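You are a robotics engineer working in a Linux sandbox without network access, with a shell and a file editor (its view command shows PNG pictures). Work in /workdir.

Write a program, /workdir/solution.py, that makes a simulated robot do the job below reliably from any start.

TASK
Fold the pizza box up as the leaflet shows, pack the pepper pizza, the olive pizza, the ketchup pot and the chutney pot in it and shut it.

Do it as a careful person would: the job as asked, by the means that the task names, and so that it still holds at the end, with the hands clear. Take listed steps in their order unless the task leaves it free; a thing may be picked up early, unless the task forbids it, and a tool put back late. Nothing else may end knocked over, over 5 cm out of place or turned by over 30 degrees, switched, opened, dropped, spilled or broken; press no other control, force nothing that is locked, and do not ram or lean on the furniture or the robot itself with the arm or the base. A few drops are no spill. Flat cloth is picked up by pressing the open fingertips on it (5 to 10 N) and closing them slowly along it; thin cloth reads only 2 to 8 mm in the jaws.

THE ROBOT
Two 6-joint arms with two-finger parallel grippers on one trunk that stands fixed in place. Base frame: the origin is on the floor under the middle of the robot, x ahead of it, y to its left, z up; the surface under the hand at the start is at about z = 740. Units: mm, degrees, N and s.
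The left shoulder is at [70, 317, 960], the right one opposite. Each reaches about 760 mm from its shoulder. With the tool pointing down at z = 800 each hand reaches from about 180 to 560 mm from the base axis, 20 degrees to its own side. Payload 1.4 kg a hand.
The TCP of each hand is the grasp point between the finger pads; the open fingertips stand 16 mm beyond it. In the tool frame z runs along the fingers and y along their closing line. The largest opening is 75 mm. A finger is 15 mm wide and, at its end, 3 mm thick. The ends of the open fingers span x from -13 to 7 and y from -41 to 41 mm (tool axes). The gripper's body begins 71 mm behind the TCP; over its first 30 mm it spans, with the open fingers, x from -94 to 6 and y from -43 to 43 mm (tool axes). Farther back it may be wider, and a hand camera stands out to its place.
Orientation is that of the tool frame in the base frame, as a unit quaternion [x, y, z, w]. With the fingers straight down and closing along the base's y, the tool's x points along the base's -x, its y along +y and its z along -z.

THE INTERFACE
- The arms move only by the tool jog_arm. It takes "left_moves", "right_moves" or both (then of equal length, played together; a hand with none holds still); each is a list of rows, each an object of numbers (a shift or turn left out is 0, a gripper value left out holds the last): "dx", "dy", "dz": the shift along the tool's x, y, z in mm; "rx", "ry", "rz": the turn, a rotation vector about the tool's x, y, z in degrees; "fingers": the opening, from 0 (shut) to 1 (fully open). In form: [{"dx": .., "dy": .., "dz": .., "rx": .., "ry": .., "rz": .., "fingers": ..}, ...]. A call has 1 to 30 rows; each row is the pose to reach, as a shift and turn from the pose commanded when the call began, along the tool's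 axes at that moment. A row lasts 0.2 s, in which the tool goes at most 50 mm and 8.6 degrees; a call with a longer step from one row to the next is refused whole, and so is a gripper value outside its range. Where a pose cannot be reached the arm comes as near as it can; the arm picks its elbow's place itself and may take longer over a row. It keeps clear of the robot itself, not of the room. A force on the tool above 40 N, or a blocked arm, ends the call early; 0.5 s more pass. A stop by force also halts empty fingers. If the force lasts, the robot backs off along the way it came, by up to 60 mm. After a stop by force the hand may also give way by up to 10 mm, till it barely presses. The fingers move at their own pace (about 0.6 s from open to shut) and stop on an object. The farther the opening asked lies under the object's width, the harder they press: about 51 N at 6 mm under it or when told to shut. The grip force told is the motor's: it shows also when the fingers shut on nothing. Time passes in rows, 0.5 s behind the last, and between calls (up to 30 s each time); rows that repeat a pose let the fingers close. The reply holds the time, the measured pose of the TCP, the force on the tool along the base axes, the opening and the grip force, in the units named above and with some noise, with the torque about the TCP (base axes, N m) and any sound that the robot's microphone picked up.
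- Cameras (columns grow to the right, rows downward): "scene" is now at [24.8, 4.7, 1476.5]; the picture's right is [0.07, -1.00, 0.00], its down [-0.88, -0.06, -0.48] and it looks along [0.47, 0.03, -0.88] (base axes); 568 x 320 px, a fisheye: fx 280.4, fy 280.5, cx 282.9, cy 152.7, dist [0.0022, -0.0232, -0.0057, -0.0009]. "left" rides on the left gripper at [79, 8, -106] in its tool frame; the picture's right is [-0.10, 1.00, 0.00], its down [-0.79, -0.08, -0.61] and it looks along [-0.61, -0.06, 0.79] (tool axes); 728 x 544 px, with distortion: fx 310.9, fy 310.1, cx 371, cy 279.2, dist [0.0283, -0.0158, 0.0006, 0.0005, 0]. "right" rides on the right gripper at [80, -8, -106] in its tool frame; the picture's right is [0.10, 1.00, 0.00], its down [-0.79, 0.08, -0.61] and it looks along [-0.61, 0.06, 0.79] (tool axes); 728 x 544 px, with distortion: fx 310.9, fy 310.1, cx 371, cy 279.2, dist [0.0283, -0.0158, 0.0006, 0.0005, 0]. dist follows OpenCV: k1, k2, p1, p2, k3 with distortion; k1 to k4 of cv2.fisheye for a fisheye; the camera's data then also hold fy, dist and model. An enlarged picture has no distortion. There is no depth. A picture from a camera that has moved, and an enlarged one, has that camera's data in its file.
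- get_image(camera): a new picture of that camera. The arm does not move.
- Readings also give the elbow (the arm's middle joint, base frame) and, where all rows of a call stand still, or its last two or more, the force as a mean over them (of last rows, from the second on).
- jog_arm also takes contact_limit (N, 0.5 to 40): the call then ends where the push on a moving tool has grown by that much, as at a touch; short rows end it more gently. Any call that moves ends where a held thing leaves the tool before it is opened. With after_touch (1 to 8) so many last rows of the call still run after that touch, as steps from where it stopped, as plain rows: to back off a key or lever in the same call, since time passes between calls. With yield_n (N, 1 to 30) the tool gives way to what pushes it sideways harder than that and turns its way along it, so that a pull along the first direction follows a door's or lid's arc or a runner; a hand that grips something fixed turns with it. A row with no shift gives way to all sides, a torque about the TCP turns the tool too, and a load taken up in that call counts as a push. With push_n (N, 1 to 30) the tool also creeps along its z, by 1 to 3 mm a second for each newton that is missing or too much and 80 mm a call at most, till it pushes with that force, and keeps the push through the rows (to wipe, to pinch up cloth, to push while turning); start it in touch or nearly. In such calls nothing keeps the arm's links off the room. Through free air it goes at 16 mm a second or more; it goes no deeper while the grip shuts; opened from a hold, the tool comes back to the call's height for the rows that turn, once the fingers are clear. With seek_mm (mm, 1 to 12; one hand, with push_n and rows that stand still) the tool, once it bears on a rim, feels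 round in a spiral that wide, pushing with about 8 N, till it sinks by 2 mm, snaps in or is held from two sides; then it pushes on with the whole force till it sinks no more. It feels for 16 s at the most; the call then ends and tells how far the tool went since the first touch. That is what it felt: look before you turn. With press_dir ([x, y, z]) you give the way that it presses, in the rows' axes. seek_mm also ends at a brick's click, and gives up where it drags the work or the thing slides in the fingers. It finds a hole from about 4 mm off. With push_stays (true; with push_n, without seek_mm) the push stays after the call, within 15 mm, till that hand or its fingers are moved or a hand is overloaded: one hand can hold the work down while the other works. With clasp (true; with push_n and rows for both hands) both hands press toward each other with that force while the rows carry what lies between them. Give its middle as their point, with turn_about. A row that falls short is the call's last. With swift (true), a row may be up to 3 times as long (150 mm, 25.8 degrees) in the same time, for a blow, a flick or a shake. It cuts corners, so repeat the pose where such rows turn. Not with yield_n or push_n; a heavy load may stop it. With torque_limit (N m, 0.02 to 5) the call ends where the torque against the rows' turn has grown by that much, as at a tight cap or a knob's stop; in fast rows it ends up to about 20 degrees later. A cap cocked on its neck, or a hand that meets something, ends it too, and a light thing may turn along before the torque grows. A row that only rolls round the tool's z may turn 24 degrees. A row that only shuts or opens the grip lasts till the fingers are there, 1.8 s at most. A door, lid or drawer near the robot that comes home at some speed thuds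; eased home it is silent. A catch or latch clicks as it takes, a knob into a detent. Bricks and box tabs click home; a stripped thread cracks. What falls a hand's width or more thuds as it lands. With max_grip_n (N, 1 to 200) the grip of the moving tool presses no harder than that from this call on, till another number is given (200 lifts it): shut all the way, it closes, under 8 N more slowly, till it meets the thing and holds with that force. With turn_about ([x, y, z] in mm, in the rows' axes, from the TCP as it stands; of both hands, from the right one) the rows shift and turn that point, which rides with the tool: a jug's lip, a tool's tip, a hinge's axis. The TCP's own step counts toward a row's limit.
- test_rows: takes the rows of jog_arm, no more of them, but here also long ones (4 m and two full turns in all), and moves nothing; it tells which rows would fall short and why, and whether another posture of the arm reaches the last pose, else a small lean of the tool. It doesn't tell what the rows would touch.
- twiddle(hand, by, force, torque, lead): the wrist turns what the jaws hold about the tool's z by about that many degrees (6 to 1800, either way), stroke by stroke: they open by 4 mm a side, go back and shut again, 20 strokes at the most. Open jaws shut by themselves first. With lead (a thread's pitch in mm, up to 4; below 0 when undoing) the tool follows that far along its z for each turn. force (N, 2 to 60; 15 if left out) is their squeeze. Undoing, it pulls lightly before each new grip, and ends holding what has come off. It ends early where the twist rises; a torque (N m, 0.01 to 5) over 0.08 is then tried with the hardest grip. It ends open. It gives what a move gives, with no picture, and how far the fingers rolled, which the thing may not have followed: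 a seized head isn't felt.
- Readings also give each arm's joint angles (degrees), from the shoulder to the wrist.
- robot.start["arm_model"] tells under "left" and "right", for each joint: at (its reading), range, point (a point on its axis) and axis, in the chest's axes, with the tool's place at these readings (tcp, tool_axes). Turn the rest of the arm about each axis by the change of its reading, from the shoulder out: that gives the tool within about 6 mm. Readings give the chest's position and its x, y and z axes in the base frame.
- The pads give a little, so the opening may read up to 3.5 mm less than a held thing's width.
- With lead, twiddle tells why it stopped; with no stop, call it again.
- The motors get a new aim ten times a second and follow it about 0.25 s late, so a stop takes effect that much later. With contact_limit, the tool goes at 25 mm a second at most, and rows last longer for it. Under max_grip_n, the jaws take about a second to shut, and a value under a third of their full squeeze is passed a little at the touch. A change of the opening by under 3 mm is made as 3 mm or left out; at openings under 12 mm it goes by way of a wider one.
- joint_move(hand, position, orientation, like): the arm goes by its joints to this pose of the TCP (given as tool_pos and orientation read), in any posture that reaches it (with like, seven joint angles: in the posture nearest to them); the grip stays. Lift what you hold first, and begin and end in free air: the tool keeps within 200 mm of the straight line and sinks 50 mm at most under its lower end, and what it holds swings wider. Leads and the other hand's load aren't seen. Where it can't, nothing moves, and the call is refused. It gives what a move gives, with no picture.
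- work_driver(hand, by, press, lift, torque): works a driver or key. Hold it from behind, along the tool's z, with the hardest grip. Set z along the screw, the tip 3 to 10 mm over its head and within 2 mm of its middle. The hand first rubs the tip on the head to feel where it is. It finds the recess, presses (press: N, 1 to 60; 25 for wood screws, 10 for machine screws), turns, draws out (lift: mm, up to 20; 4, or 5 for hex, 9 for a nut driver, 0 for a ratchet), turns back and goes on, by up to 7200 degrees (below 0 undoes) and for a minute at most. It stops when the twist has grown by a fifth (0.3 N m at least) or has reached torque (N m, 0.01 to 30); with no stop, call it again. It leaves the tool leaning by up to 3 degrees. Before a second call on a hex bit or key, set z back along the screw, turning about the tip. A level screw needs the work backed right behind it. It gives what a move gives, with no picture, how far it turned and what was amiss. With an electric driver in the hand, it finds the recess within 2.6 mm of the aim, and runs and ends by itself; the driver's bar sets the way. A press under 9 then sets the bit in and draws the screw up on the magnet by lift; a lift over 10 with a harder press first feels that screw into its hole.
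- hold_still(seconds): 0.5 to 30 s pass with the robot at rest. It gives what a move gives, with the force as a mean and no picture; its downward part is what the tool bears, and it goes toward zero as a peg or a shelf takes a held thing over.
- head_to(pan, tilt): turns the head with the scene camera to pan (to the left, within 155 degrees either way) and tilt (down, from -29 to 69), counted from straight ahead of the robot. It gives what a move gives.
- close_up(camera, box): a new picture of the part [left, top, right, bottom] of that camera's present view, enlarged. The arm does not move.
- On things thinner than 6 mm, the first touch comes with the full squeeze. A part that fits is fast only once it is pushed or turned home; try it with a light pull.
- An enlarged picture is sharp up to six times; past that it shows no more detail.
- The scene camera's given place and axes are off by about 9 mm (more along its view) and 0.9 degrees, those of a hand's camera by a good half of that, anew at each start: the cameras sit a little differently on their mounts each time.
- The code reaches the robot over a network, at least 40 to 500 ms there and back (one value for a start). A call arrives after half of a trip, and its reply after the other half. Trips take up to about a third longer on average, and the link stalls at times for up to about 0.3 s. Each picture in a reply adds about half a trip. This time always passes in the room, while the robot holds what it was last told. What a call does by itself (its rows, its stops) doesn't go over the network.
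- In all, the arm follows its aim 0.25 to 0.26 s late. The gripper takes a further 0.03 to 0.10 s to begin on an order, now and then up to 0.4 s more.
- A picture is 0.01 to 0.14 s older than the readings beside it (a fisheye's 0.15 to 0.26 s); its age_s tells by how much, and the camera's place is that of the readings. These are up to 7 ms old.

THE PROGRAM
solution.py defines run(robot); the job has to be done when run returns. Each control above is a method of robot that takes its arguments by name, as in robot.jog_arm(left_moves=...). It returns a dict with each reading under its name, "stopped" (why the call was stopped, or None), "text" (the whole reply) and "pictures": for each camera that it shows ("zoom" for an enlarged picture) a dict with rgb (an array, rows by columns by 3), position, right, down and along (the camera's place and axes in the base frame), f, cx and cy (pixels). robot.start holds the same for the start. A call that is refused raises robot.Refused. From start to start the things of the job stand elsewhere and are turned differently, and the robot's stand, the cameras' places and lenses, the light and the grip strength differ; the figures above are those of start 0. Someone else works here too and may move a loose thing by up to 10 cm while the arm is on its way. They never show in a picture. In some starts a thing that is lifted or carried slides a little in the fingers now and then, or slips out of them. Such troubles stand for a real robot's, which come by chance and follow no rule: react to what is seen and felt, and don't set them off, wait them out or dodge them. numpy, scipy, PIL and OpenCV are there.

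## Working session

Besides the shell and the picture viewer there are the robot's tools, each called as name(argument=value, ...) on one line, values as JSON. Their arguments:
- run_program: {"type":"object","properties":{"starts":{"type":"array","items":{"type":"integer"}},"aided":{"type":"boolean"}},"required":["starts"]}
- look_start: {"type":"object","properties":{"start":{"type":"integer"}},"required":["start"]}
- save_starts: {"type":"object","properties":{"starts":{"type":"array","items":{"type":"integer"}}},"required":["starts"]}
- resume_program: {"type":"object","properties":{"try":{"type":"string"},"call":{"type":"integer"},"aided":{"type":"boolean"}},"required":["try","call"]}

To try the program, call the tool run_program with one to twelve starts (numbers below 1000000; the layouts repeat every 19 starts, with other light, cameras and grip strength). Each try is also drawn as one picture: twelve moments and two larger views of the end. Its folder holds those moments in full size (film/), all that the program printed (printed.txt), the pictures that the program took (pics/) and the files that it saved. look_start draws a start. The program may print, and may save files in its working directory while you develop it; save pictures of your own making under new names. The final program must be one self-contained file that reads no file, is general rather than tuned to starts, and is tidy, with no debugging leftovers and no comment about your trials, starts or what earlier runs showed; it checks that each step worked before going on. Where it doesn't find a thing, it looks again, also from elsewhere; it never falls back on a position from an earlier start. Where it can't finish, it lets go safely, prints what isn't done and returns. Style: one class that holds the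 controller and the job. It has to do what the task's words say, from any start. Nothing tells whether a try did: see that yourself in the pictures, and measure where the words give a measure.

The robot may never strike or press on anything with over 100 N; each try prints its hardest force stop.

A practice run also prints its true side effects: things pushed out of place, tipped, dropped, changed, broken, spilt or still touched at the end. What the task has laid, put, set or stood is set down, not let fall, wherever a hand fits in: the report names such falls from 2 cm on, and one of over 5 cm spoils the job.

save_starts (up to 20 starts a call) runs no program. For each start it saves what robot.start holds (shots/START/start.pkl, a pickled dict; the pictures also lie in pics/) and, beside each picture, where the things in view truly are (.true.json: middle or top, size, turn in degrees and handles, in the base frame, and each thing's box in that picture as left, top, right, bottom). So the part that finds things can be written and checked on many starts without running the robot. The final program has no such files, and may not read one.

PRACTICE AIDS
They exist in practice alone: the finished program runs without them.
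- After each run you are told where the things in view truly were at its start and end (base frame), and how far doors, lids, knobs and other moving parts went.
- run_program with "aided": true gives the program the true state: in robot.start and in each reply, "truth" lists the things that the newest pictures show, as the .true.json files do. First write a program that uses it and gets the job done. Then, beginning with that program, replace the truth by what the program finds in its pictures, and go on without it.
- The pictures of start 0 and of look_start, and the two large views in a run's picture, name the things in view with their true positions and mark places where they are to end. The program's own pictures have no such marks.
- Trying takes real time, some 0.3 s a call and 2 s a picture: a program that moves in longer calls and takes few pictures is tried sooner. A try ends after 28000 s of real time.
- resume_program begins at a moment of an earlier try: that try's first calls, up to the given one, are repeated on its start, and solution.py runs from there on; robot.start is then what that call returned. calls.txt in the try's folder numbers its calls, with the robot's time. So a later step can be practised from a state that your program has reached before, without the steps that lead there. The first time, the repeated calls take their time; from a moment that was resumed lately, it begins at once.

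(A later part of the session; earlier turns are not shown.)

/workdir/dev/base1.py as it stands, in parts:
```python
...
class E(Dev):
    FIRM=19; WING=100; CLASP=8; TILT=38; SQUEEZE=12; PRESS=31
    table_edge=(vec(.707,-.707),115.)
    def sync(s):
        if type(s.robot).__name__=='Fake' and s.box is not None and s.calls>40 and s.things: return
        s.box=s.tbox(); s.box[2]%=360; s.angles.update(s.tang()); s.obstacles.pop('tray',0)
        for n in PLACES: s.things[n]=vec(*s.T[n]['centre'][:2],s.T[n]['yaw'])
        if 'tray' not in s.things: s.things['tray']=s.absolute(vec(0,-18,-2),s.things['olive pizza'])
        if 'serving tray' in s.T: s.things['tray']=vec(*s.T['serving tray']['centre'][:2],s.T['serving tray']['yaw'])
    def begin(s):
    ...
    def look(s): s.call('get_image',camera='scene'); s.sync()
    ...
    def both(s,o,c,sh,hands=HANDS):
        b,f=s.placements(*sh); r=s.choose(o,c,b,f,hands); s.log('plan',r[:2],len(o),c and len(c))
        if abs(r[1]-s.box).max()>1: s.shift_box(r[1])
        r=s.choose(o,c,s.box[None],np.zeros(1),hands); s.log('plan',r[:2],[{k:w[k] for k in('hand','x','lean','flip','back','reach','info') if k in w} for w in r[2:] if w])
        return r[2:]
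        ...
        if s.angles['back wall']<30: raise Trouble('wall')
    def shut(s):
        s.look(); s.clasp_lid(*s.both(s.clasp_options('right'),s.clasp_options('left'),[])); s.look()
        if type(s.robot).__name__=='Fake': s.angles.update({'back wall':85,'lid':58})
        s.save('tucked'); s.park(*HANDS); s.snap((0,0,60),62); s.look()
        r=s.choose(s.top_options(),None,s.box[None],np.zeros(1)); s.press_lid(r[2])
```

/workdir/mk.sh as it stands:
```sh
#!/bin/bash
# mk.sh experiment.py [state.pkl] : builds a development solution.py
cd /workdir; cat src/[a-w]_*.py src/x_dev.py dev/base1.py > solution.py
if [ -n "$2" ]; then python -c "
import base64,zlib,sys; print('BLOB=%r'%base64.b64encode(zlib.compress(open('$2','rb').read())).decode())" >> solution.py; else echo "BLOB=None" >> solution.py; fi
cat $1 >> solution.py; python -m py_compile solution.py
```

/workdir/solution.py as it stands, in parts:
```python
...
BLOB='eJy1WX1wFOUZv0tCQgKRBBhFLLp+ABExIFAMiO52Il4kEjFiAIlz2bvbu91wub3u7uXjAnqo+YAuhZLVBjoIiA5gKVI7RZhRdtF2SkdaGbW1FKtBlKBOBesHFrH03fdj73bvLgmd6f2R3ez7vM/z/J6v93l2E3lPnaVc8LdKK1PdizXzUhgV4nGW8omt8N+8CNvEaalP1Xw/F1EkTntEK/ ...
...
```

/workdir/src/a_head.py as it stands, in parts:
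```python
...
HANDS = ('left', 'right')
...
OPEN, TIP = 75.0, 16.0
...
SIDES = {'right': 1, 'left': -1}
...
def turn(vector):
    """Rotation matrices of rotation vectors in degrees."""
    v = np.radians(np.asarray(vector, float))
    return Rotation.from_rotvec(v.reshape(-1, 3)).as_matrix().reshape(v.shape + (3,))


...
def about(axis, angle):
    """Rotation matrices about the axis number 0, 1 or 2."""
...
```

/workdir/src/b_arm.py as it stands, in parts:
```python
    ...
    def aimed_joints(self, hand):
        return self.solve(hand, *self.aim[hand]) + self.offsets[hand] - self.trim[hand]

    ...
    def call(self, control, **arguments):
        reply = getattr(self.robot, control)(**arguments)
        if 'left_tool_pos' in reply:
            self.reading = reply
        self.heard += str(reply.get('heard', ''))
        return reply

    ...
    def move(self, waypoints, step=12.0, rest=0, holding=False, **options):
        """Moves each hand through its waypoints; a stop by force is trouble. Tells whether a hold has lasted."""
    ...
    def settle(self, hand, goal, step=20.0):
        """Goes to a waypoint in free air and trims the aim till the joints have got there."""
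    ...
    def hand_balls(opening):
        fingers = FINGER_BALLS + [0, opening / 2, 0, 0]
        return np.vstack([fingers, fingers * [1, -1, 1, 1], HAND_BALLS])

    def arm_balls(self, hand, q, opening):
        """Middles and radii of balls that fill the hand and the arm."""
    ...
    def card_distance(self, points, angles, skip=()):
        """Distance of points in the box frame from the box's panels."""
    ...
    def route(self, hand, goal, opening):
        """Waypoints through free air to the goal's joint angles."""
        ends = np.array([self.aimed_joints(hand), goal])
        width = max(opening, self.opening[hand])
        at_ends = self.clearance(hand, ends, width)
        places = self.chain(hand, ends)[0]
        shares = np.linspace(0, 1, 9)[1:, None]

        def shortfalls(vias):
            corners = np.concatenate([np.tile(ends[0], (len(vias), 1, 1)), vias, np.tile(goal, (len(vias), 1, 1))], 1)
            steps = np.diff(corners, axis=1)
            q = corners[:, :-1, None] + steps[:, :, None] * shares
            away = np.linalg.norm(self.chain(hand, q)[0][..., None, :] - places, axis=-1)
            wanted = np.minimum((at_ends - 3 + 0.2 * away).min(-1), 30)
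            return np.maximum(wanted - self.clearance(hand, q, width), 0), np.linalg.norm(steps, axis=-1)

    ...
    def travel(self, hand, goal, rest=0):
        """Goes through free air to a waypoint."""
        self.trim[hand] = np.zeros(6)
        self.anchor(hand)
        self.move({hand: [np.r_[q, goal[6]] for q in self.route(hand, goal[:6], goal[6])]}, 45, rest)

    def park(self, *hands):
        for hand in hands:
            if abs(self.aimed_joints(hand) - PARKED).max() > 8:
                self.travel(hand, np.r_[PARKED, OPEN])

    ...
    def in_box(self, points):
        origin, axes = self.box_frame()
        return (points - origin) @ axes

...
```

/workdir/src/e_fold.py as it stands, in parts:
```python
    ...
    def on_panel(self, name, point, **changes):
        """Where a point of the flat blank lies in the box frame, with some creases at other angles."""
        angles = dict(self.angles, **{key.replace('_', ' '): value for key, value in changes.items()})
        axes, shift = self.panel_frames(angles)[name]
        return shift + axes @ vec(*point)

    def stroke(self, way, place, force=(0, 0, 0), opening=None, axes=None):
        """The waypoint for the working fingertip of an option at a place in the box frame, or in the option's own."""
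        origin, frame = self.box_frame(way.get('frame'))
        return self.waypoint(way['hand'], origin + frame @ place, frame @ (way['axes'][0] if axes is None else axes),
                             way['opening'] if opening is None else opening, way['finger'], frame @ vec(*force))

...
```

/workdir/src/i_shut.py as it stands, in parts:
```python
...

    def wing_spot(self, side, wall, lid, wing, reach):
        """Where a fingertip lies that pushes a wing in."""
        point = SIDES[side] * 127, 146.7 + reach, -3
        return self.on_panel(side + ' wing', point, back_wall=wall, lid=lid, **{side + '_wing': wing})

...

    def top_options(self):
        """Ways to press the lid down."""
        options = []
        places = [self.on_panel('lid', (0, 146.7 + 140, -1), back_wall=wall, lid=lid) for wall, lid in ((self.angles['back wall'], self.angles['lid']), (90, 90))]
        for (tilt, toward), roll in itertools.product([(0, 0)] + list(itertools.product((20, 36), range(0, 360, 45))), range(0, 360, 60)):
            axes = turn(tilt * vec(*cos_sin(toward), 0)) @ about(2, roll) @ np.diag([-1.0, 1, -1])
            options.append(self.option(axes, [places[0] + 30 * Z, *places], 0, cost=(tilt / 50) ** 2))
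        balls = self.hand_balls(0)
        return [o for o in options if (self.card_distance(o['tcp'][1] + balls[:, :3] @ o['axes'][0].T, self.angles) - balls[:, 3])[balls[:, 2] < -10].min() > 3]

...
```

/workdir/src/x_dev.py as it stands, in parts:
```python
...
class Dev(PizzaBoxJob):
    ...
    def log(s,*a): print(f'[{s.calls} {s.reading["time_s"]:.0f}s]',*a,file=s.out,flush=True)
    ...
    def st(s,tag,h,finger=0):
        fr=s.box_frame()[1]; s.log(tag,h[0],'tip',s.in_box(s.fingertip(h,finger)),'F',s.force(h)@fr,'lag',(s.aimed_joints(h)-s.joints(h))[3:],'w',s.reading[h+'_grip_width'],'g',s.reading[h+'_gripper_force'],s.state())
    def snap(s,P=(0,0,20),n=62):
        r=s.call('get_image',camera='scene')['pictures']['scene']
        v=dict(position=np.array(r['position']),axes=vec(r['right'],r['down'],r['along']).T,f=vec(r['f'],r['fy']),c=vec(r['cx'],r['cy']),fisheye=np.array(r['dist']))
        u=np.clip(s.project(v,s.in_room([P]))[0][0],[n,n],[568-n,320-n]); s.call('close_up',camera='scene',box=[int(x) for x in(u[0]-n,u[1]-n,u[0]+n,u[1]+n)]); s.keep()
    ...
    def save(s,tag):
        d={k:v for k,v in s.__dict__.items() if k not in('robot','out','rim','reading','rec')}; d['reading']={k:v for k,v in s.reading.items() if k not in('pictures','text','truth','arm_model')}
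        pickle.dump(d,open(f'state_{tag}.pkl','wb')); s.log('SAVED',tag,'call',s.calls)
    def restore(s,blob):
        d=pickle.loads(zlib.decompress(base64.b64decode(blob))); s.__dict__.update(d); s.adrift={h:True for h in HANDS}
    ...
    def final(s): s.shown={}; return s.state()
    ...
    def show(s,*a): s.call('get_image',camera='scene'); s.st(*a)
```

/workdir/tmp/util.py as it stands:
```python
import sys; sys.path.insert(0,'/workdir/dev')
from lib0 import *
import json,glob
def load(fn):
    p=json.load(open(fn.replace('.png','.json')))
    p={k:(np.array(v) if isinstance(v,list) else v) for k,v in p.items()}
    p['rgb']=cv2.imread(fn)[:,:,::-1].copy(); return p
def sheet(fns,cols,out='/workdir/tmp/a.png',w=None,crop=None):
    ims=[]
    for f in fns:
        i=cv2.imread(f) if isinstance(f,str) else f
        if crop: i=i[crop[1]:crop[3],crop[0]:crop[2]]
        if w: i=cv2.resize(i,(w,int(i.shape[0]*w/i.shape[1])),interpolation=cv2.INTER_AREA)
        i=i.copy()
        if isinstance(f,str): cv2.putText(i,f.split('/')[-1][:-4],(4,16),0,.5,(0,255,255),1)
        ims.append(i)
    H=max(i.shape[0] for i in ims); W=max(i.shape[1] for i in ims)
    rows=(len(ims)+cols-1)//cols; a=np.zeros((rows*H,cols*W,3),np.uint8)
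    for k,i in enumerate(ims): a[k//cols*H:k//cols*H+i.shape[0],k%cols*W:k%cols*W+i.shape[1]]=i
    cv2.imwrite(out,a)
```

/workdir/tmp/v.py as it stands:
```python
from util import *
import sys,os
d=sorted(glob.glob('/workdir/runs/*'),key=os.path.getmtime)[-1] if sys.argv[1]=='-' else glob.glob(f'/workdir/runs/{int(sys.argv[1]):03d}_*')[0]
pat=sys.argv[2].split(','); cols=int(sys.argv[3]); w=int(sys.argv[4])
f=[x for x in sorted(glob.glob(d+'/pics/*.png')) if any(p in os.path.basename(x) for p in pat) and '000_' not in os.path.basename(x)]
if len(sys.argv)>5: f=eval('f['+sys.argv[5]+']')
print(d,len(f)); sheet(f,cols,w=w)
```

View /workdir/tmp/a.png

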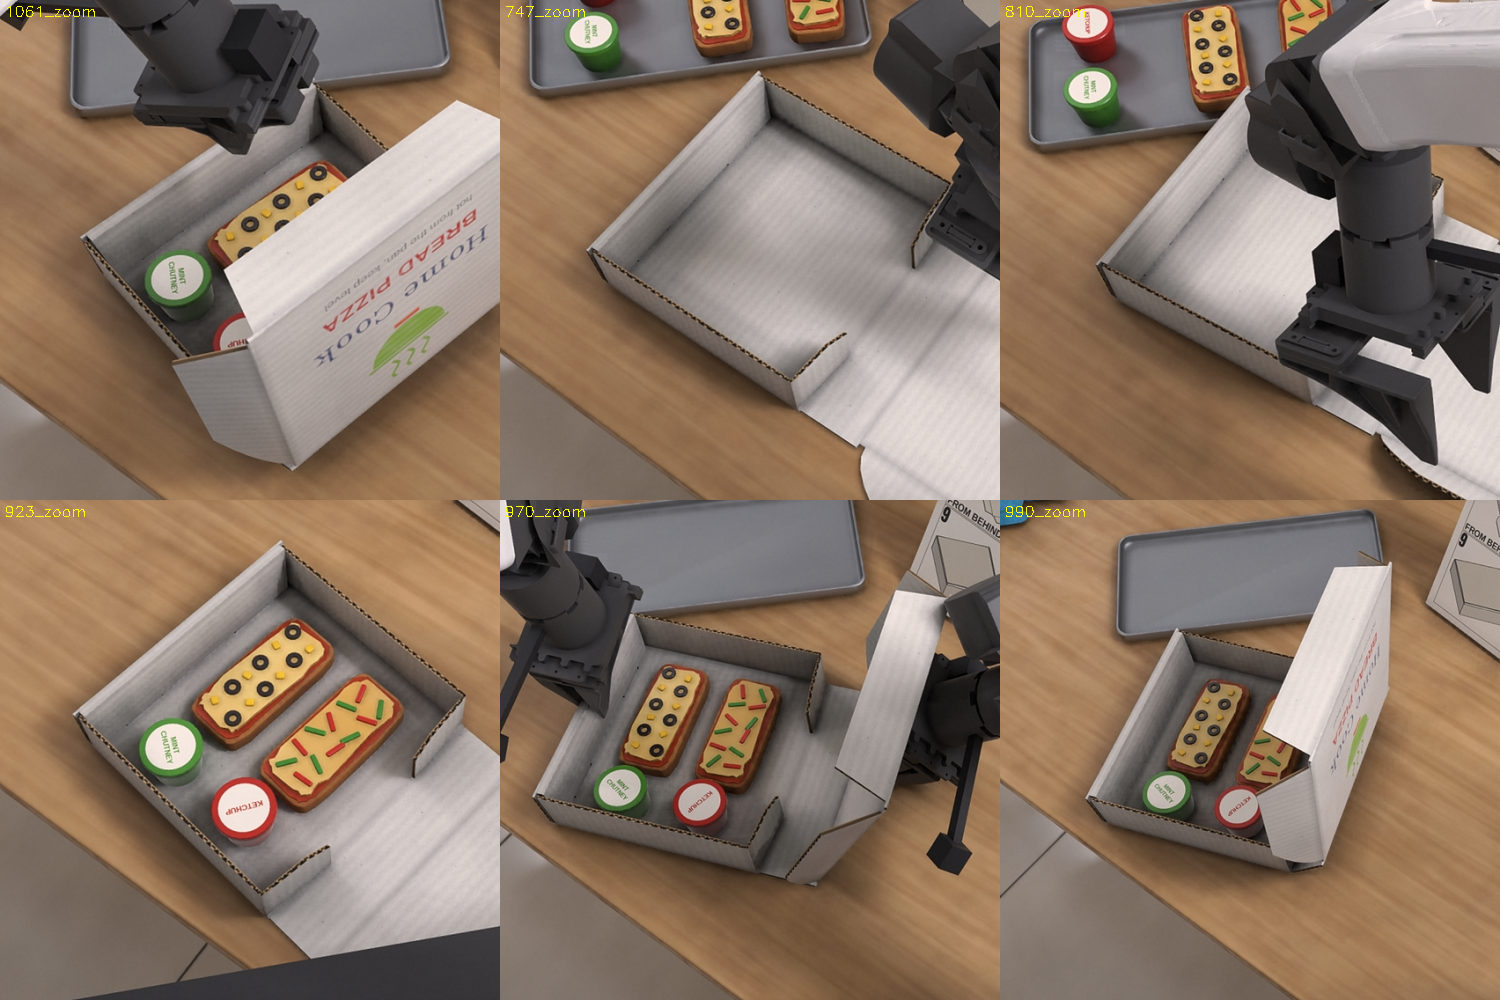

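```bash
cd /workdir && cp src/i_shut.py dev/i_shut_tipclasp.py && python - <<'E'
s=open('src/i_shut.py').read()
i=s.index('    def wing_spot'); j=s.index('    def top_options')
new='''    def lid_angles(self, swing):
        """How the back wall and the lid share a swing, pushed from where they rest."""
        wall, lid = self.angles['back wall'], self.angles['lid']
        wall = np.interp(swing, [wall + lid, max(150, wall + lid + 1), 181], [wall, 86, 90])
        return {'back wall': wall, 'lid': swing - wall}

    def clasp_spot(self, way, swing, out):
        """Where the outer fingertip is, so far out from the middle, when the inner one lies on the lid."""
        inward = -way['finger'] * OPEN * way['closing']
        return self.on_panel('lid', (way['sign'] * out + inward[0], 146.7 + way['reach'], -3), **self.lid_angles(swing)) - inward

    def clasp_options(self, side):
        """Ways to lay one finger on the lid and the other beside a wing."""
        sign, balls, options = SIDES[side], self.hand_balls(OPEN), []
        rest = self.angles['back wall'] + self.angles['lid']
        for reach, steep, finger in itertools.product((125, 145), (5, 15, 25, 35, 45), (1, -1)):
            axes = about(0, 120) @ turn(sign * 28 * -Y) @ about(0, steep) @ np.stack([finger * sign * -Y, finger * sign * X, Z], 1)
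            way = dict(sign=sign, reach=reach, finger=finger, closing=axes[:, 1])
            stages = [(rest - 6, 136), (112, 136), (112, 90), (155, 90), (180, 118)]
            option = self.option(axes, [self.clasp_spot(way, *stage) for stage in stages], OPEN, cost=(145 - reach) / 100, info=(steep, finger), **way)
            room = [(self.card_distance(tcp + balls[:, :3] @ axes.T, {**self.angles, **self.lid_angles(swing)}, [side + ' wing'])
                     - balls[:, 3])[balls[:, 2] < 0].min() for tcp, swing in zip(option['tcp'], (rest, 112, 112, 155, 180))]
            if min(room) > 2:
                options.append(option)
        return options

    def clasp_lid(self, *ways):
        """Pushes both wings in, swings the lid till they are inside the sides, and presses it home."""
        rest = self.angles['back wall'] + self.angles['lid']

        def push(way, swing, out, inward=0.0, down=0.0):
            return self.stroke(way, self.clasp_spot(way, swing, out), -way['sign'] * inward * X - down * Z)

        def go(tag, start, end, count, step):
            self.move({way['hand']: [push(way, *stage) for stage in np.linspace(start, end, count + 1)[1:]] for way in ways}, step)
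            self.show(tag, ways[0]['hand'], ways[0]['finger']); self.st('   ', ways[1]['hand'], ways[1]['finger'])

        for way in ways:
            self.travel(way['hand'], push(way, rest - 9, 136))
        go('swung', (rest - 9, 136), (104, 136), 4, 15)
        for way in ways:
            self.settle(way['hand'], push(way, 110, 134))
        self.snap((0, 60, 130), 75)
        self.save('beside')
        go('half', (110, 134, 0), (110, 112, 1), 3, 10)
        go('clasp', (110, 112, 1), (112, self.WING, self.CLASP), 6, 10)
        self.snap((0, 60, 130), 75)
        go('130', (112, self.WING, self.CLASP), (130, self.WING, self.CLASP), 5, 15)
        go('145', (130, self.WING, self.CLASP), (145, self.WING, self.CLASP), 4, 15)
        self.snap((0, 20, 100), 65)
        go('156', (145, self.WING, self.CLASP), (156, self.WING, self.CLASP), 4, 15)
        go('free', (156, self.WING, self.CLASP), (156, 120, 0), 4, 15)
        self.snap((0, 0, 80), 62)
        go('168', (156, 120, 0, 0), (168, 120, 0, 3), 4, 10)
        go('180', (168, 120, 0, 3), (181, 120, 0, 6), 4, 8)
        self.snap((0, 0, 50), 62)
        self.move({way['hand']: [self.stroke(way, self.clasp_spot(way, 180, 124) + height * Z) for height in (0, 70)] for way in ways}, 10)
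        self.show('let go', ways[0]['hand'])

'''
open('src/i_shut.py','w').write(s[:i]+new+s[j:])
b=open('dev/base1.py').read()
b=b.replace('WING=100','WING=90')
k=b.index('    def shut(s):')
b=b[:k]+'''    def shut(s):
        s.look(); s.clasp_lid(*s.both(s.clasp_options('right'),s.clasp_options('left'),[])); s.look()
        if type(s.robot).__name__=='Fake': s.angles.update({'back wall':85,'lid':58})
        s.save('tucked'); s.park(*HANDS); s.snap((0,0,60),62); s.show('parked','left'); s.call('hold_still',seconds=30); s.show('later','left')
'''
open('dev/base1.py','w').write(b)
E
cat > dev/j1.py <<'E'
def run(robot):
    s=E(robot); s.restore(BLOB); s.sync()
    try:
        for side in SIDES:
            for o in s.clasp_options(side): s.log(side,o['info'],o['reach'],'x',o['axes'][0][:,0],'z',o['axes'][0][:,2])
        s.shut()
    except Trouble as e: print(e)
    print(s.final())
E
./mk.sh dev/j1.py runs/059_start8/state_raised.pkl; cat tmp/fake.py; cd tmp; python fake.py 8; cat log.txt | cut -c1-170
```

```text
"""kinematic stand-in for the robot: catches code errors and planning failures"""
import sys,pickle,json,numpy as np,importlib.util,os
from scipy.spatial.transform import Rotation as Rot
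sp=importlib.util.spec_from_file_location('sol','/workdir/solution.py'); sol=importlib.util.module_from_spec(sp); sp.loader.exec_module(sol)
class Fake:
    Refused=Exception
    def __init__(s,st):
        s.start=pickle.load(open(f'/workdir/shots/{st}/start.pkl','rb')); s.start['truth']=json.load(open(f'/workdir/shots/{st}/pics/000_scene.true.json'))['things']
        s.r={k:v for k,v in s.start.items() if k not in('pictures','truth')}; s.r['stopped']=None
        s.p={h:(np.array(s.r[h+'_tool_pos']),Rot.from_quat(s.r[h+'_orientation']).as_matrix()) for h in('left','right')}
    def jog_arm(s,left_moves=None,right_moves=None,**kw):
        s.g=kw.get('max_grip_n',getattr(s,'g',0))
        for h,m in(('left',left_moves),('right',right_moves)):
            if not m: continue
            assert len(m)<=30; p0,R0=s.p[h]; lp,lR=p0,R0
            for r in m:
                p=p0+R0@[r['dx'],r['dy'],r['dz']]; R=R0@Rot.from_rotvec([r['rx'],r['ry'],r['rz']],degrees=True).as_matrix()
                assert np.linalg.norm(p-lp)<50 and np.degrees(Rot.from_matrix(lR.T@R).magnitude())<8.6; lp,lR=p,R
            s.p[h]=p,R; s.r=dict(s.r); s.r[h+'_tool_pos']=p.tolist(); s.r[h+'_orientation']=Rot.from_matrix(R).as_quat().tolist(); s.r[h+'_grip_width']=m[-1]['fingers']*75 or (48 if s.g in(3,6) else 2.5); n=len(m)
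        s.r['time_s']+=.7+.2*n; return s.r
    def get_image(s,camera): return {'pictures':s.start['pictures']}
    def close_up(s,**k): return {'pictures':{}}
    def joint_move(s,**k): return s.r
    def head_to(s,**k): return s.r
    def hold_still(s,**k): return s.r
if __name__=='__main__':
    os.makedirs('/workdir/tmp/fk',exist_ok=True); os.chdir('/workdir/tmp/fk')
    def cal(s,h):
        for q in s.lookouts(h,6): s.travel(h,np.r_[q,75])
        raise_=s.picture(h); return [],None
    sol.Dev.calibrate_hand=cal
    sol.Dev.hand_errors=lambda s,*a:np.zeros(13)
    for st in sys.argv[1:]:
        f=Fake(int(st))
        if sol.BLOB:
            import zlib,base64; d=pickle.loads(zlib.decompress(base64.b64decode(sol.BLOB))); f.r=dict(d['reading']); f.p=dict(d['aim'])
        sol.run(f); os.system('grep -E "plan" log.txt; tail -1 log.txt')
[930 1683s] plan (np.float64(1.5699999999999998), array([449., 118., 139.])) 9 9
[939 1699s] plan (np.float64(0.0), array([449., 118., 139.])) [{'hand': 'left', 'reach': 145, 'info': (25, 1)}, {'hand': 'right', 'reach': 145, 'info': (5, -1)}]
[991 1750s] later l tip [511.8 -84.7 266.2] F [ 2.1 -3.3  1.5] lag [ 0.  0. -0.] w 75.0 g 0.0  box[479. 118. 154.]
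BW=48 LBE=88 LS=91 L=38 LW=56 RFE=90 RBE=87 RS=90 RW=52 FW=89 WT=86 LFE=90 IW=93 F=96 box[479. 118. 154.]
```

```bash
cd /workdir/tmp; cat fk/log.txt | cut -c1-150
```

```text
[929 1683s] right (5, 1) 125 x [ 0.   0.6 -0.8] z [-0.5 -0.7 -0.5]
[929 1683s] right (15, 1) 125 x [ 0.1  0.7 -0.7] z [-0.5 -0.6 -0.7]
[929 1683s] right (35, -1) 125 x [-0.3 -0.8  0.5] z [-0.4 -0.3 -0.9]
[929 1683s] right (45, -1) 125 x [-0.3 -0.9  0.3] z [-0.3 -0.2 -0.9]
[929 1683s] right (5, 1) 145 x [ 0.   0.6 -0.8] z [-0.5 -0.7 -0.5]
[929 1683s] right (15, 1) 145 x [ 0.1  0.7 -0.7] z [-0.5 -0.6 -0.7]
[929 1683s] right (25, 1) 145 x [ 0.2  0.8 -0.6] z [-0.4 -0.5 -0.8]
[929 1683s] right (35, -1) 145 x [-0.3 -0.8  0.5] z [-0.4 -0.3 -0.9]
[929 1683s] right (45, -1) 145 x [-0.3 -0.9  0.3] z [-0.3 -0.2 -0.9]
[929 1683s] left (5, -1) 125 x [-0.   0.6 -0.8] z [ 0.5 -0.7 -0.5]
[929 1683s] left (15, -1) 125 x [-0.1  0.7 -0.7] z [ 0.5 -0.6 -0.7]
[929 1683s] left (35, 1) 125 x [ 0.3 -0.8  0.5] z [ 0.4 -0.3 -0.9]
[929 1683s] left (45, 1) 125 x [ 0.3 -0.9  0.3] z [ 0.3 -0.2 -0.9]
[929 1683s] left (5, -1) 145 x [-0.   0.6 -0.8] z [ 0.5 -0.7 -0.5]
[929 1683s] left (15, -1) 145 x [-0.1  0.7 -0.7] z [ 0.5 -0.6 -0.7]
[929 1683s] left (25, -1) 145 x [-0.2  0.8 -0.6] z [ 0.4 -0.5 -0.8]
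[929 1683s] left (35, 1) 145 x [ 0.3 -0.8  0.5] z [ 0.4 -0.3 -0.9]
[929 1683s] left (45, 1) 145 x [ 0.3 -0.9  0.3] z [ 0.3 -0.2 -0.9]
[930 1683s] plan (np.float64(1.5699999999999998), array([449., 118., 139.])) 9 9
[937 1697s] slid l tip [101.6  -0.   31.7] F [ 2.1 -3.3  1.5] lag [-0.   0.  -0.1] w 2.5 g 0.0  box[479. 118. 154.]
[939 1699s] slid to [449. 118. 139.] [449. 118. 139.]
[939 1699s] plan (np.float64(0.0), array([449., 118., 139.])) [{'hand': 'left', 'reach': 145, 'info': (25, 1)}, {'hand': 'right', 'reach': 145, 'info'
[946 1715s] swung l tip [136.   61.6 168.4] F [ 2.1 -3.3  1.5] lag [0. 0. 0.] w 75.0 g 0.0  box[479. 118. 154.]
[946 1715s]     r tip [-114.1   66.9  164.6] F [ 4.2 -3.2 -3.8] lag [ 1.6  0.3 -0.8] w 75.0 g 0.0  box[479. 118. 154.]
[955 1722s] UNSETTLED right [ 1.9  3.8 -5.5] q [ 22.3  33.6  89.2  18.2  42.2 -25.6] lack [-0.   0.  -0.9  0.   0.   0. ] trim [-1.8  1.9 -3.   1.8  0
[957 1722s] SAVED beside call 957
[959 1724s] half l tip [107.1  44.8 167.5] F [ 2.1 -3.3  1.5] lag [0. 0. 0.] w 75.0 g 0.0  box[479. 118. 154.]
[959 1724s]     r tip [-106.1   48.7  160.2] F [ 4.2 -3.2 -3.8] lag [-0.  -0.  -0.1] w 75.0 g 0.0  box[479. 118. 154.]
[961 1726s] clasp l tip [ 51.3  42.9 180.4] F [ 2.1 -3.3  1.5] lag [ 0. -0. -0.] w 75.0 g 0.0  box[479. 118. 154.]
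[961 1726s]     r tip [-58.1  50.1 159.8] F [ 4.2 -3.2 -3.8] lag [ 0.1 -0.  -0.3] w 75.0 g 0.0  box[479. 118. 154.]
[965 1727s] 130 l tip [ 51.2  -8.4 163.1] F [ 2.1 -3.3  1.5] lag [ 0. -0.  0.] w 75.0 g 0.0  box[479. 118. 154.]
[965 1727s]     r tip [-56.3   2.6 139.5] F [ 4.2 -3.2 -3.8] lag [ 0.7 -0.1 -0.4] w 75.0 g 0.0  box[479. 118. 154.]
[967 1729s] 145 l tip [ 51.5 -44.5 138.2] F [ 2.1 -3.3  1.5] lag [ 0. -0. -0.] w 75.0 g 0.0  box[479. 118. 154.]
[967 1729s]     r tip [-54.8 -30.5 112.7] F [ 4.2 -3.2 -3.8] lag [ 1.3 -0.1 -0.4] w 75.0 g 0.0  box[479. 118. 154.]
[971 1730s] 156 l tip [ 51.5 -63.2 115.1] F [ 2.1 -3.3  1.5] lag [ 0. -0. -0.] w 75.0 g 0.0  box[479. 118. 154.]
[971 1730s]     r tip [-53.7 -47.4  88.5] F [ 4.2 -3.2 -3.8] lag [ 1.7 -0.1 -0.4] w 75.0 g 0.0  box[479. 118. 154.]
[973 1733s] free l tip [120.  -61.7  97. ] F [ 2.1 -3.3  1.5] lag [ 0.  0. -0.] w 75.0 g 0.0  box[479. 118. 154.]
[973 1733s]     r tip [-115.5  -54.4   87.7] F [ 4.2 -3.2 -3.8] lag [ 1.9 -0.1 -0.2] w 75.0 g 0.0  box[479. 118. 154.]
[977 1734s] 168 l tip [125.8 -68.8  64. ] F [ 2.1 -3.3  1.5] lag [ 0.  0. -0.] w 75.0 g 0.0  box[479. 118. 154.]
[977 1734s]     r tip [-114.   -56.7   48.2] F [ 4.2 -3.2 -3.8] lag [ 2.4 -0.1 -0.2] w 75.0 g 0.0  box[479. 118. 154.]
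[979 1736s] 180 l tip [131.7 -69.7  27.3] F [ 2.1 -3.3  1.5] lag [ 0.  0. -0.] w 75.0 g 0.0  box[479. 118. 154.]
[979 1736s]     r tip [-112.2  -52.4    5. ] F [ 4.2 -3.2 -3.8] lag [ 2.7 -0.1 -0.3] w 75.0 g 0.0  box[479. 118. 154.]
[983 1739s] let go l tip [ 90.9 -63.5 117.3] F [ 2.1 -3.3  1.5] lag [0. 0. 0.] w 75.0 g 0.0  box[479. 118. 154.]
[984 1739s] SAVED tucked call 984
[989 1750s] parked l tip [511.8 -84.7 266.2] F [ 2.1 -3.3  1.5] lag [ 0.  0. -0.] w 75.0 g 0.0  box[479. 118. 154.]
[991 1750s] later l tip [511.8 -84.7 266.2] F [ 2.1 -3.3  1.5] lag [ 0.  0. -0.] w 75.0 g 0.0  box[479. 118. 154.]
```

```bash
cd /workdir && sed -i 's/itertools.product((125, 145), (5, 15, 25, 35, 45), (1, -1))/itertools.product((125, 145), (22, 28, 35, 42, 48), (1, -1))/; s/cost=(145 - reach) \/ 100, info=(steep, finger)/cost=(145 - reach) \/ 100 + abs(steep - 35) \/ 40, info=(steep, finger)/' src/i_shut.py && sed -i 's/CLASP=8/CLASP=9/' dev/base1.py && sed -i "s/    def joint_move(s,\*\*k): return s.r/    def joint_move(s,hand,position,orientation,**k): s.p[hand]=np.array(position),Rot.from_quat(orientation).as_matrix(); return s.r/" tmp/fake.py && cat > dev/j1.py <<'E'
def run(robot):
    s=E(robot); s.restore(BLOB); s.sync()
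    try: s.shut()
    except Trouble as e: print(e)
    print(s.final())
E
./mk.sh dev/j1.py runs/059_start8/state_raised.pkl; cd tmp; python fake.py 8
```

```text
[930 1683s] plan (np.float64(2.259416541834), array([419.,  28., 139.])) 8 8
[938 1698s] plan (np.float64(0.3767503887783219), array([419.,  28., 139.])) [{'hand': 'left', 'reach': 145, 'info': (28, 1)}, {'hand': 'right', 'reach': 145, 'info': (28, -1)}]
[984 1743s] later l tip [ 548.2 -172.3  266.2] F [ 2.1 -3.3  1.5] lag [ 0. -0. -0.] w 75.0 g 0.0  box[479. 118. 154.]
BW=48 LBE=88 LS=91 L=38 LW=56 RFE=90 RBE=87 RS=90 RW=52 FW=89 WT=86 LFE=90 IW=93 F=96 box[479. 118. 154.]
```

resume_program(try="059_start8", call=929, aided=true)

```text
start 8: the program ran to its end; ended at 1787 s after 60 calls; force stops 0; side effects: none; picture: runs/060_start8/film.png
truly, at the start (base frame, mm): pizza box middle [340.0, -9.0, 741.0], turned 137.0 degrees; pepper pizza middle [720.0, -13.0, 755.0], turned 178.0 degrees; pizza box inside top [338.0, -10.0, 743.0], turned 137.0 degrees; olive pizza middle [719.0, 73.0, 755.0], turned -178.0 degrees; ketchup pot middle [757.0, 181.0, 760.0], turned -180.0 degrees; chutney pot middle [681.0, 181.0, 760.0], turned -180.0 degrees; pizza box back wall middle [256.0, -98.0, 741.0], turned to -0.0 degrees (shut 90.0, open 0.0); pizza box left back ear middle [349.0, -184.0, 741.0], turned to 0.0 degrees (shut 90.0, open 0.0); pizza box left side middle [432.0, -96.0, 741.0], turned to 0.0 degrees (shut 90.0, open 0.0); pizza box lid middle [177.0, -183.0, 741.0], turned to 0.0 degrees (shut 90.0, open 0.0); pizza box left lid wing middle [259.0, -265.0, 741.0], turned to 0.0 degrees (shut 90.0, open 0.0); pizza box right front ear middle [331.0, 167.0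, 741.0], turned to -0.0 degrees (shut 90.0, open 0.0); pizza box right back ear middle [164.0, -11.0, 741.0], turned to 0.0 degrees (shut 90.0, open 0.0); pizza box right side middle [247.0, 77.0, 741.0], turned to 0.0 degrees (shut 90.0, open 0.0); pizza box right lid wing middle [89.0, -106.0, 741.0], turned to 0.0 degrees (shut 90.0, open 0.0); box leaflet middle [530.0, -304.0, 873.0], turned -144.0 degrees
truly, at the end (base frame, mm): pizza box middle [424.0, 53.0, 741.0], turned 140.0 degrees; pepper pizza middle [418.0, 11.0, 754.0], turned 141.0 degrees; pizza box inside top [423.0, 52.0, 743.0], turned 140.0 degrees; olive pizza middle [464.0, 67.0, 754.0], turned 140.0 degrees; ketchup pot middle [353.0, 67.0, 759.0], turned 109.0 degrees; chutney pot middle [398.0, 125.0, 759.0], turned -161.0 degrees
truly, parts that move: pizza box back wall turns from 90 (shut) to 0 (open) degrees: -0 at the start, -0.9 to 91.1 on the way, 32.8 at the end; pizza box left back ear turns from 90 (shut) to 0 (open) degrees: 0 at the start, -36.1 to 146 on the way, 87.3 at the end; pizza box left side turns from 90 (shut) to 0 (open) degrees: 0 at the start, 0 to 150 on the way, 91.3 at the end; pizza box lid turns from 90 (shut) to 0 (open) degrees: 0 at the start, -0.1 to 69.6 on the way, 31.7 at the end; pizza box left lid wing turns from 90 (shut) to 0 (open) degrees: 0 at the start, 0 to 112.2 on the way, 56.4 at the end; pizza box right front ear turns from 90 (shut) to 0 (open) degrees: -0 at the start, -17.6 to 144.1 on the way, 89.6 at the end; pizza box right back ear turns from 90 (shut) to 0 (open) degrees: 0 at the start, -17.6 to 144 on the way, 85.7 at the end; pizza box right side turns from 90 (shut) to 0 (open) degrees: 0 at the start, 0 to 142.9 on the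 way, 90.2 at the end
BW=33 LBE=87 LS=91 L=32 LW=56 RFE=90 RBE=86 RS=90 RW=52 FW=90 WT=86 LFE=90 IW=93 F=95 box[424.  53. 140.]
```

```bash
cd /workdir; tmp/l 60; cd tmp && python v.py 60 zoom 3 500
```

```text
930 plan ((2.259416541834), ([419., 28., 139])) 8 8
939 slid l [100.3 -1 31.7] F [-2.9 0.1 0.4] w 2.4 g 24.7 box[425 31 140]
941 slid to [419 28 139] [424 31 140]
941 plan ((0.5011417664788553), ([424., 31., 140])) [{'hand': 'left', 'reach': 145, 'info': (28, 1)}, {'hand': 'right', 'reach': 145, 'info': (22, -1)}]
948 swung l [138.8 59.7 167.5] F [-4.7 4.3 1.8] w 75.1 g 0.0 BW=31 L=32 RBE=85 box[418 59 143]
948 r [-134.1 62 169.7] F [6.1 6.3 -1.9] w 74.8 g 0.1
955 SAVED beside call 955
957 half l [108.4 46.2 167.9] F [5.5 -1.5 -1.8] w 75.1 g 0.1
957 r [-107.9 45.6 163.5] F [-6 -6.9 1.1] w 74.8 g 0.0
959 clasp l [57.6 44.7 177.8] F [10.9 -2.7 -2.3] w 74.8 g 0.1
959 r [-68.5 46.7 161.8] F [-9.6 -5.6 -0.2] w 74.5 g 0.1
963 130 l [57.5 -5.1 159.9] F [-1.9 1.4 2.9] w 74.8 g 0.0
963 r [-69.2 -5.1 146.1] F [2.4 8.7 -2.6] w 74.5 g 0.0
965 145 l [59.7 -39.6 134.9] F [4.5 1 2.9] w 74.8 g 0.2
965 r [-66 -37.1 121.5] F [1.3 9.8 -1.5] w 74.5 g 0.0
969 156 l [59.1 -57.7 111.3] F [3.7 1.2 3.9] w 74.8 g 0.0
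969 r [-65.7 -55.2 98] F [0.8 11.3 -1.1] w 74.5 g 0.1
971 free l [113.4 -58 97.7] F [-6.5 -0.1 -2.9] w 75.1 g 0.1
971 r [-119.9 -64.7 98.9] F [6.7 7.4 0.1] w 74.8 g 0.1
975 168 l [125.4 -69.9 67.2] F [0.6 0.7 3.8] w 75.1 g 0.0
975 r [-118.8 -66.6 64.6] F [-0.2 -0.1 2.6] w 74.8 g 0.0
977 180 l [130.5 -72.9 31.6] F [4.8 1.9 3.2] w 75.1 g 0.2 box[419 57 142]
977 r [-118.6 -65.6 26.8] F [-0.1 1 3.4] w 74.8 g 0.0
981 let go l [84.9 -60.9 118.3] F [-0.3 -1.4 -3.8] w 75.1 g 0.1 box[424 53 140]
982 SAVED tucked call 982
987 parked l [533.5 -159.5 265.6] F [-0 -0.4 -2] w 75.1 g 0.1
989 later l [533.4 -159.5 266.2] F [-0.1 -1.1 0] w 75.1 g 0.1

/workdir/runs/060_start8 7
```

View /workdir/tmp/a.png

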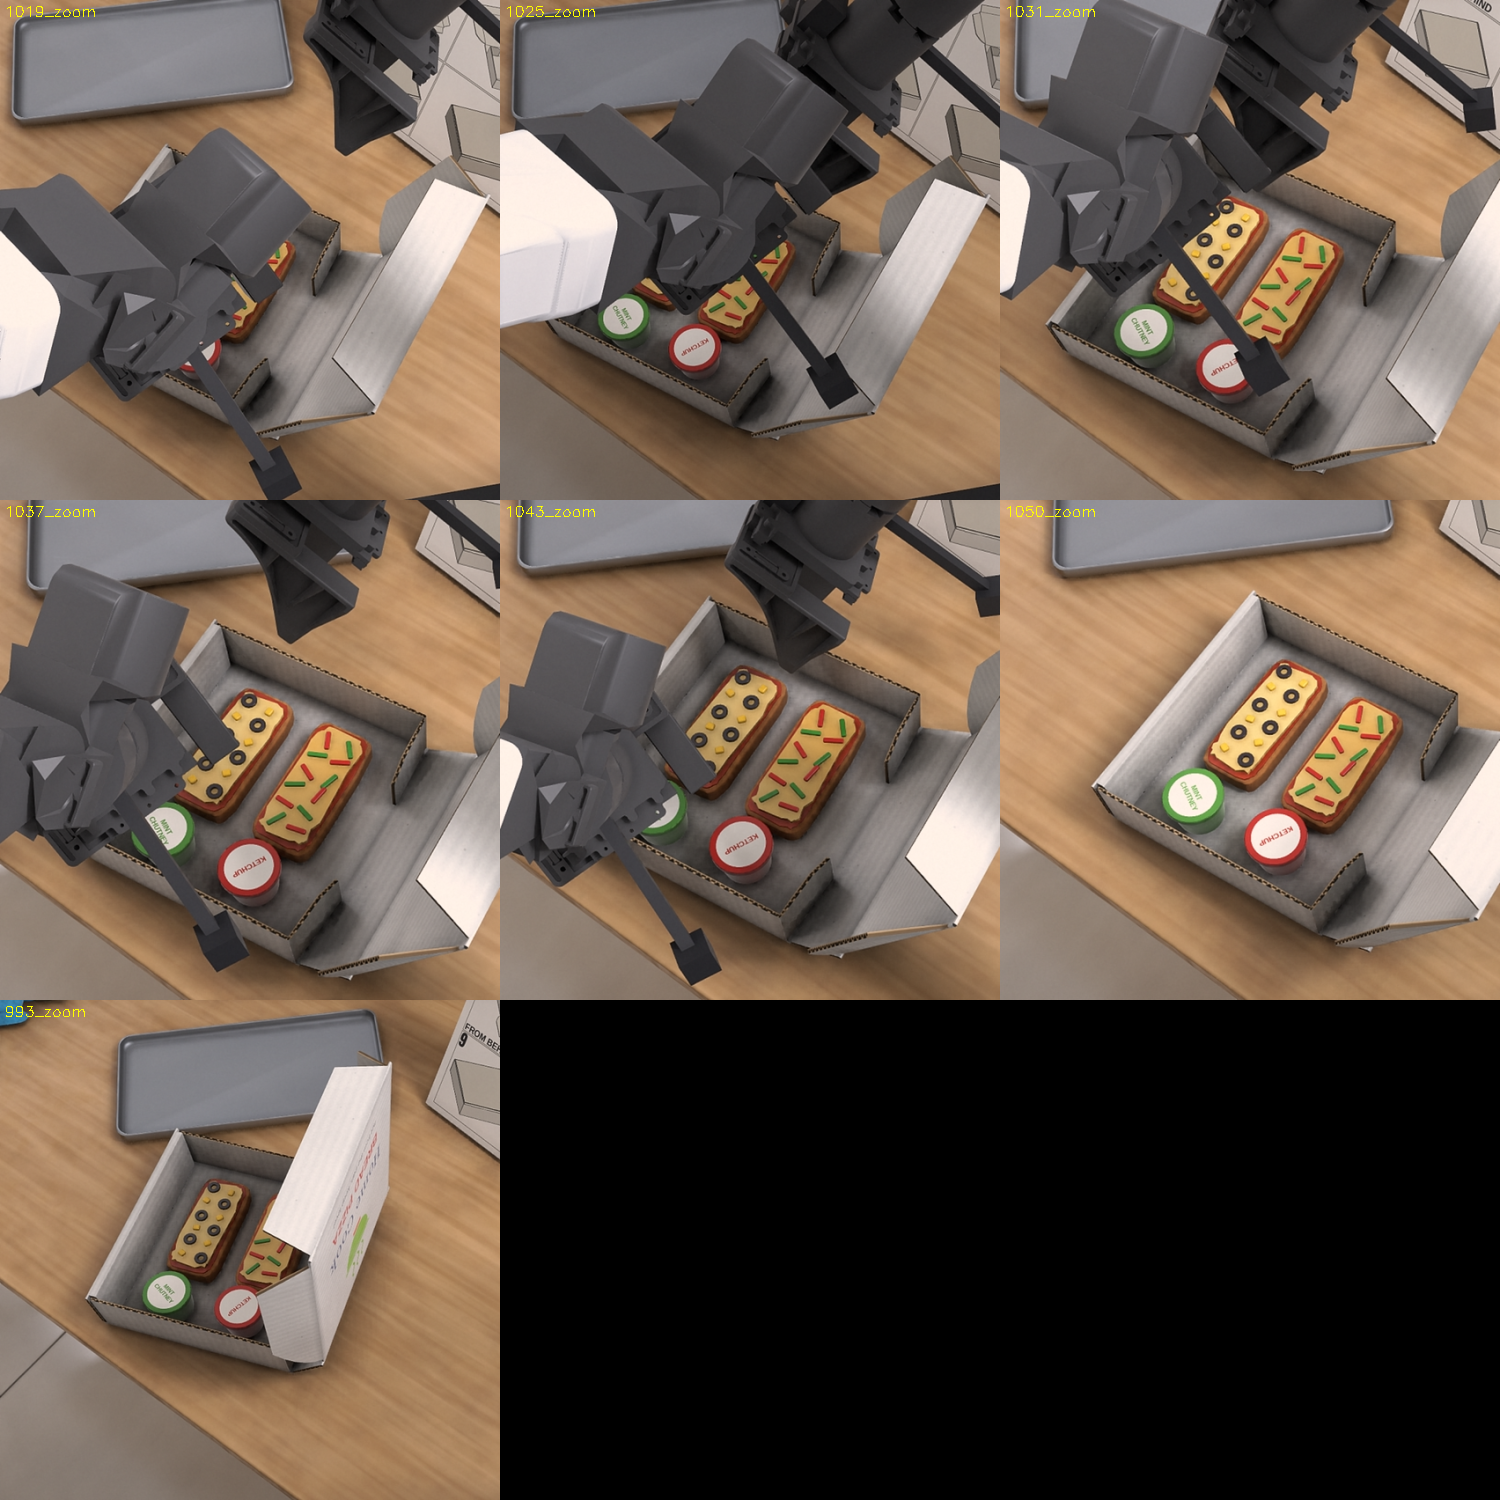

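```bash
cd /workdir && cat > dev/j2.py <<'E'
class F(E):
    def travel(s,h,goal,rest=0):
        s.trim[h]=np.zeros(6); q0=s.aimed_joints(h); v=s.route(h,goal[:6],goal[6]); Q=np.vstack([np.linspace(a,b,20) for a,b in zip([q0]+v[:-1],v)])
        m,r=s.arm_balls(h,Q,75.); d=s.card_distance(s.in_box(m),s.angles)-r
        print(h,len(v),'card',d.min(1)[::4].round(0),'ball',d.argmin(1)[d.min(1).argmin()])
        s.move({h:[np.r_[q,goal[6]] for q in v]},45)
def run(robot):
    s=F(robot); s.restore(BLOB); s.sync()
    try: s.shut()
    except Trouble as e: print(e)
E
./mk.sh dev/j2.py runs/059_start8/state_raised.pkl; cd tmp; python fake.py 8 | cut -c1-220; sed -n 938,952p ../runs/060_start8/calls.txt | cut -c1-150; ls ../runs/060_start8/film
```

```text
[930 1683s] plan (np.float64(2.259416541834), array([419.,  28., 139.])) 8 8
[938 1698s] plan (np.float64(0.3767503887783219), array([419.,  28., 139.])) [{'hand': 'left', 'reach': 145, 'info': (28, 1)}, {'hand': 'right', 'reach': 145, 'info': (28, -1)}]
[983 1743s] later l tip [ 548.2 -172.3  266.2] F [ 2.1 -3.3  1.5] lag [ 0. -0. -0.] w 75.0 g 0.0  box[479. 118. 154.]
left 1 card [320. 314. 254. 165.  75.] ball 18
left 4 card [ 18.  32.  60.  88. 120. 145. 144. 144. 147. 150. 154. 181. 229. 263. 309. 330. 263. 197. 111.  23.] ball 10
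right 4 card [316. 317. 317. 317. 316. 314. 311. 308. 286. 260. 238. 208. 177. 146. 114.  91.  69.  51.  35.  18.] ball 3
left 4 card [ -5.  10.  42.  45.  51.  63.  89. 118. 149. 179. 193. 228. 261. 293. 323. 330. 332. 334. 336. 338.] ball 11
right 4 card [ -3.  18.  68. 121. 173. 211. 260. 305. 345. 381. 398. 405. 411. 415. 417. 417. 418. 420. 421. 422.] ball 1
938 1701.1 s jog_arm
939 1702.1 s jog_arm
940 1704.1 s jog_arm
941 1704.2 s get_image
942 1705.1 s joint_move
943 1711.9 s jog_arm
944 1713.9 s jog_arm
945 1714.8 s joint_move
946 1719.5 s jog_arm
947 1721.7 s jog_arm
948 1721.8 s get_image
949 1722.7 s joint_move
950 1723.6 s jog_arm
951 1724.4 s jog_arm
952 1725.2 s jog_arm
00_0s.png
01_83s.png
02_238s.png
03_476s.png
04_812s.png
05_1235s.png
06_1683s.png
07_1734s.png
08_1738s.png
09_1742s.png
10_1755s.png
11_1787s.png
```

```bash
cd /workdir && python - <<'E'
s=open('src/b_arm.py').read()
s=s.replace("        shares = np.linspace(0, 1, 9)[1:, None]\n","        even = np.linspace(0, 1, 10)[1:]\n        shares = np.array([even ** 1.7, even, even, 1 - (1 - even) ** 1.7])[..., None]\n")
open('src/b_arm.py','w').write(s)
s=open('src/i_shut.py').read()
s=s.replace("""            self.travel(way['hand'], push(way, rest - 9, 136))
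        go('swung', (rest - 9, 136), (104, 136), 4, 15)
""","""            self.travel(way['hand'], self.stroke(way, self.clasp_spot(way, rest - 12, 145) + 55 * Z))
            self.show('above', way['hand'], way['finger'])
            self.settle(way['hand'], push(way, rest - 12, 136))
            self.show('behind', way['hand'], way['finger'])
        self.snap((0, 100, 130), 75)
        go('95', (rest - 12, 136), (95, 136), 4, 15)
        go('swung', (95, 136), (104, 136), 4, 15)
""")
open('src/i_shut.py','w').write(s)
E
./mk.sh dev/j1.py runs/059_start8/state_raised.pkl; cd tmp; python fake.py 8 | cut -c1-200
```

```text
[930 1683s] plan (np.float64(2.259416541834), array([419.,  28., 139.])) 8 8
[938 1698s] plan (np.float64(0.3767503887783219), array([419.,  28., 139.])) [{'hand': 'left', 'reach': 145, 'info': (28, 1)}, {'hand': 'right', 'reach': 145, 'info': (28, -1)}]
[995 1747s] later l tip [ 548.2 -172.3  266.2] F [ 2.1 -3.3  1.5] lag [0. 0. 0.] w 75.0 g 0.0  box[479. 118. 154.]
BW=48 LBE=88 LS=91 L=38 LW=56 RFE=90 RBE=87 RS=90 RW=52 FW=89 WT=86 LFE=90 IW=93 F=96 box[479. 118. 154.]
```

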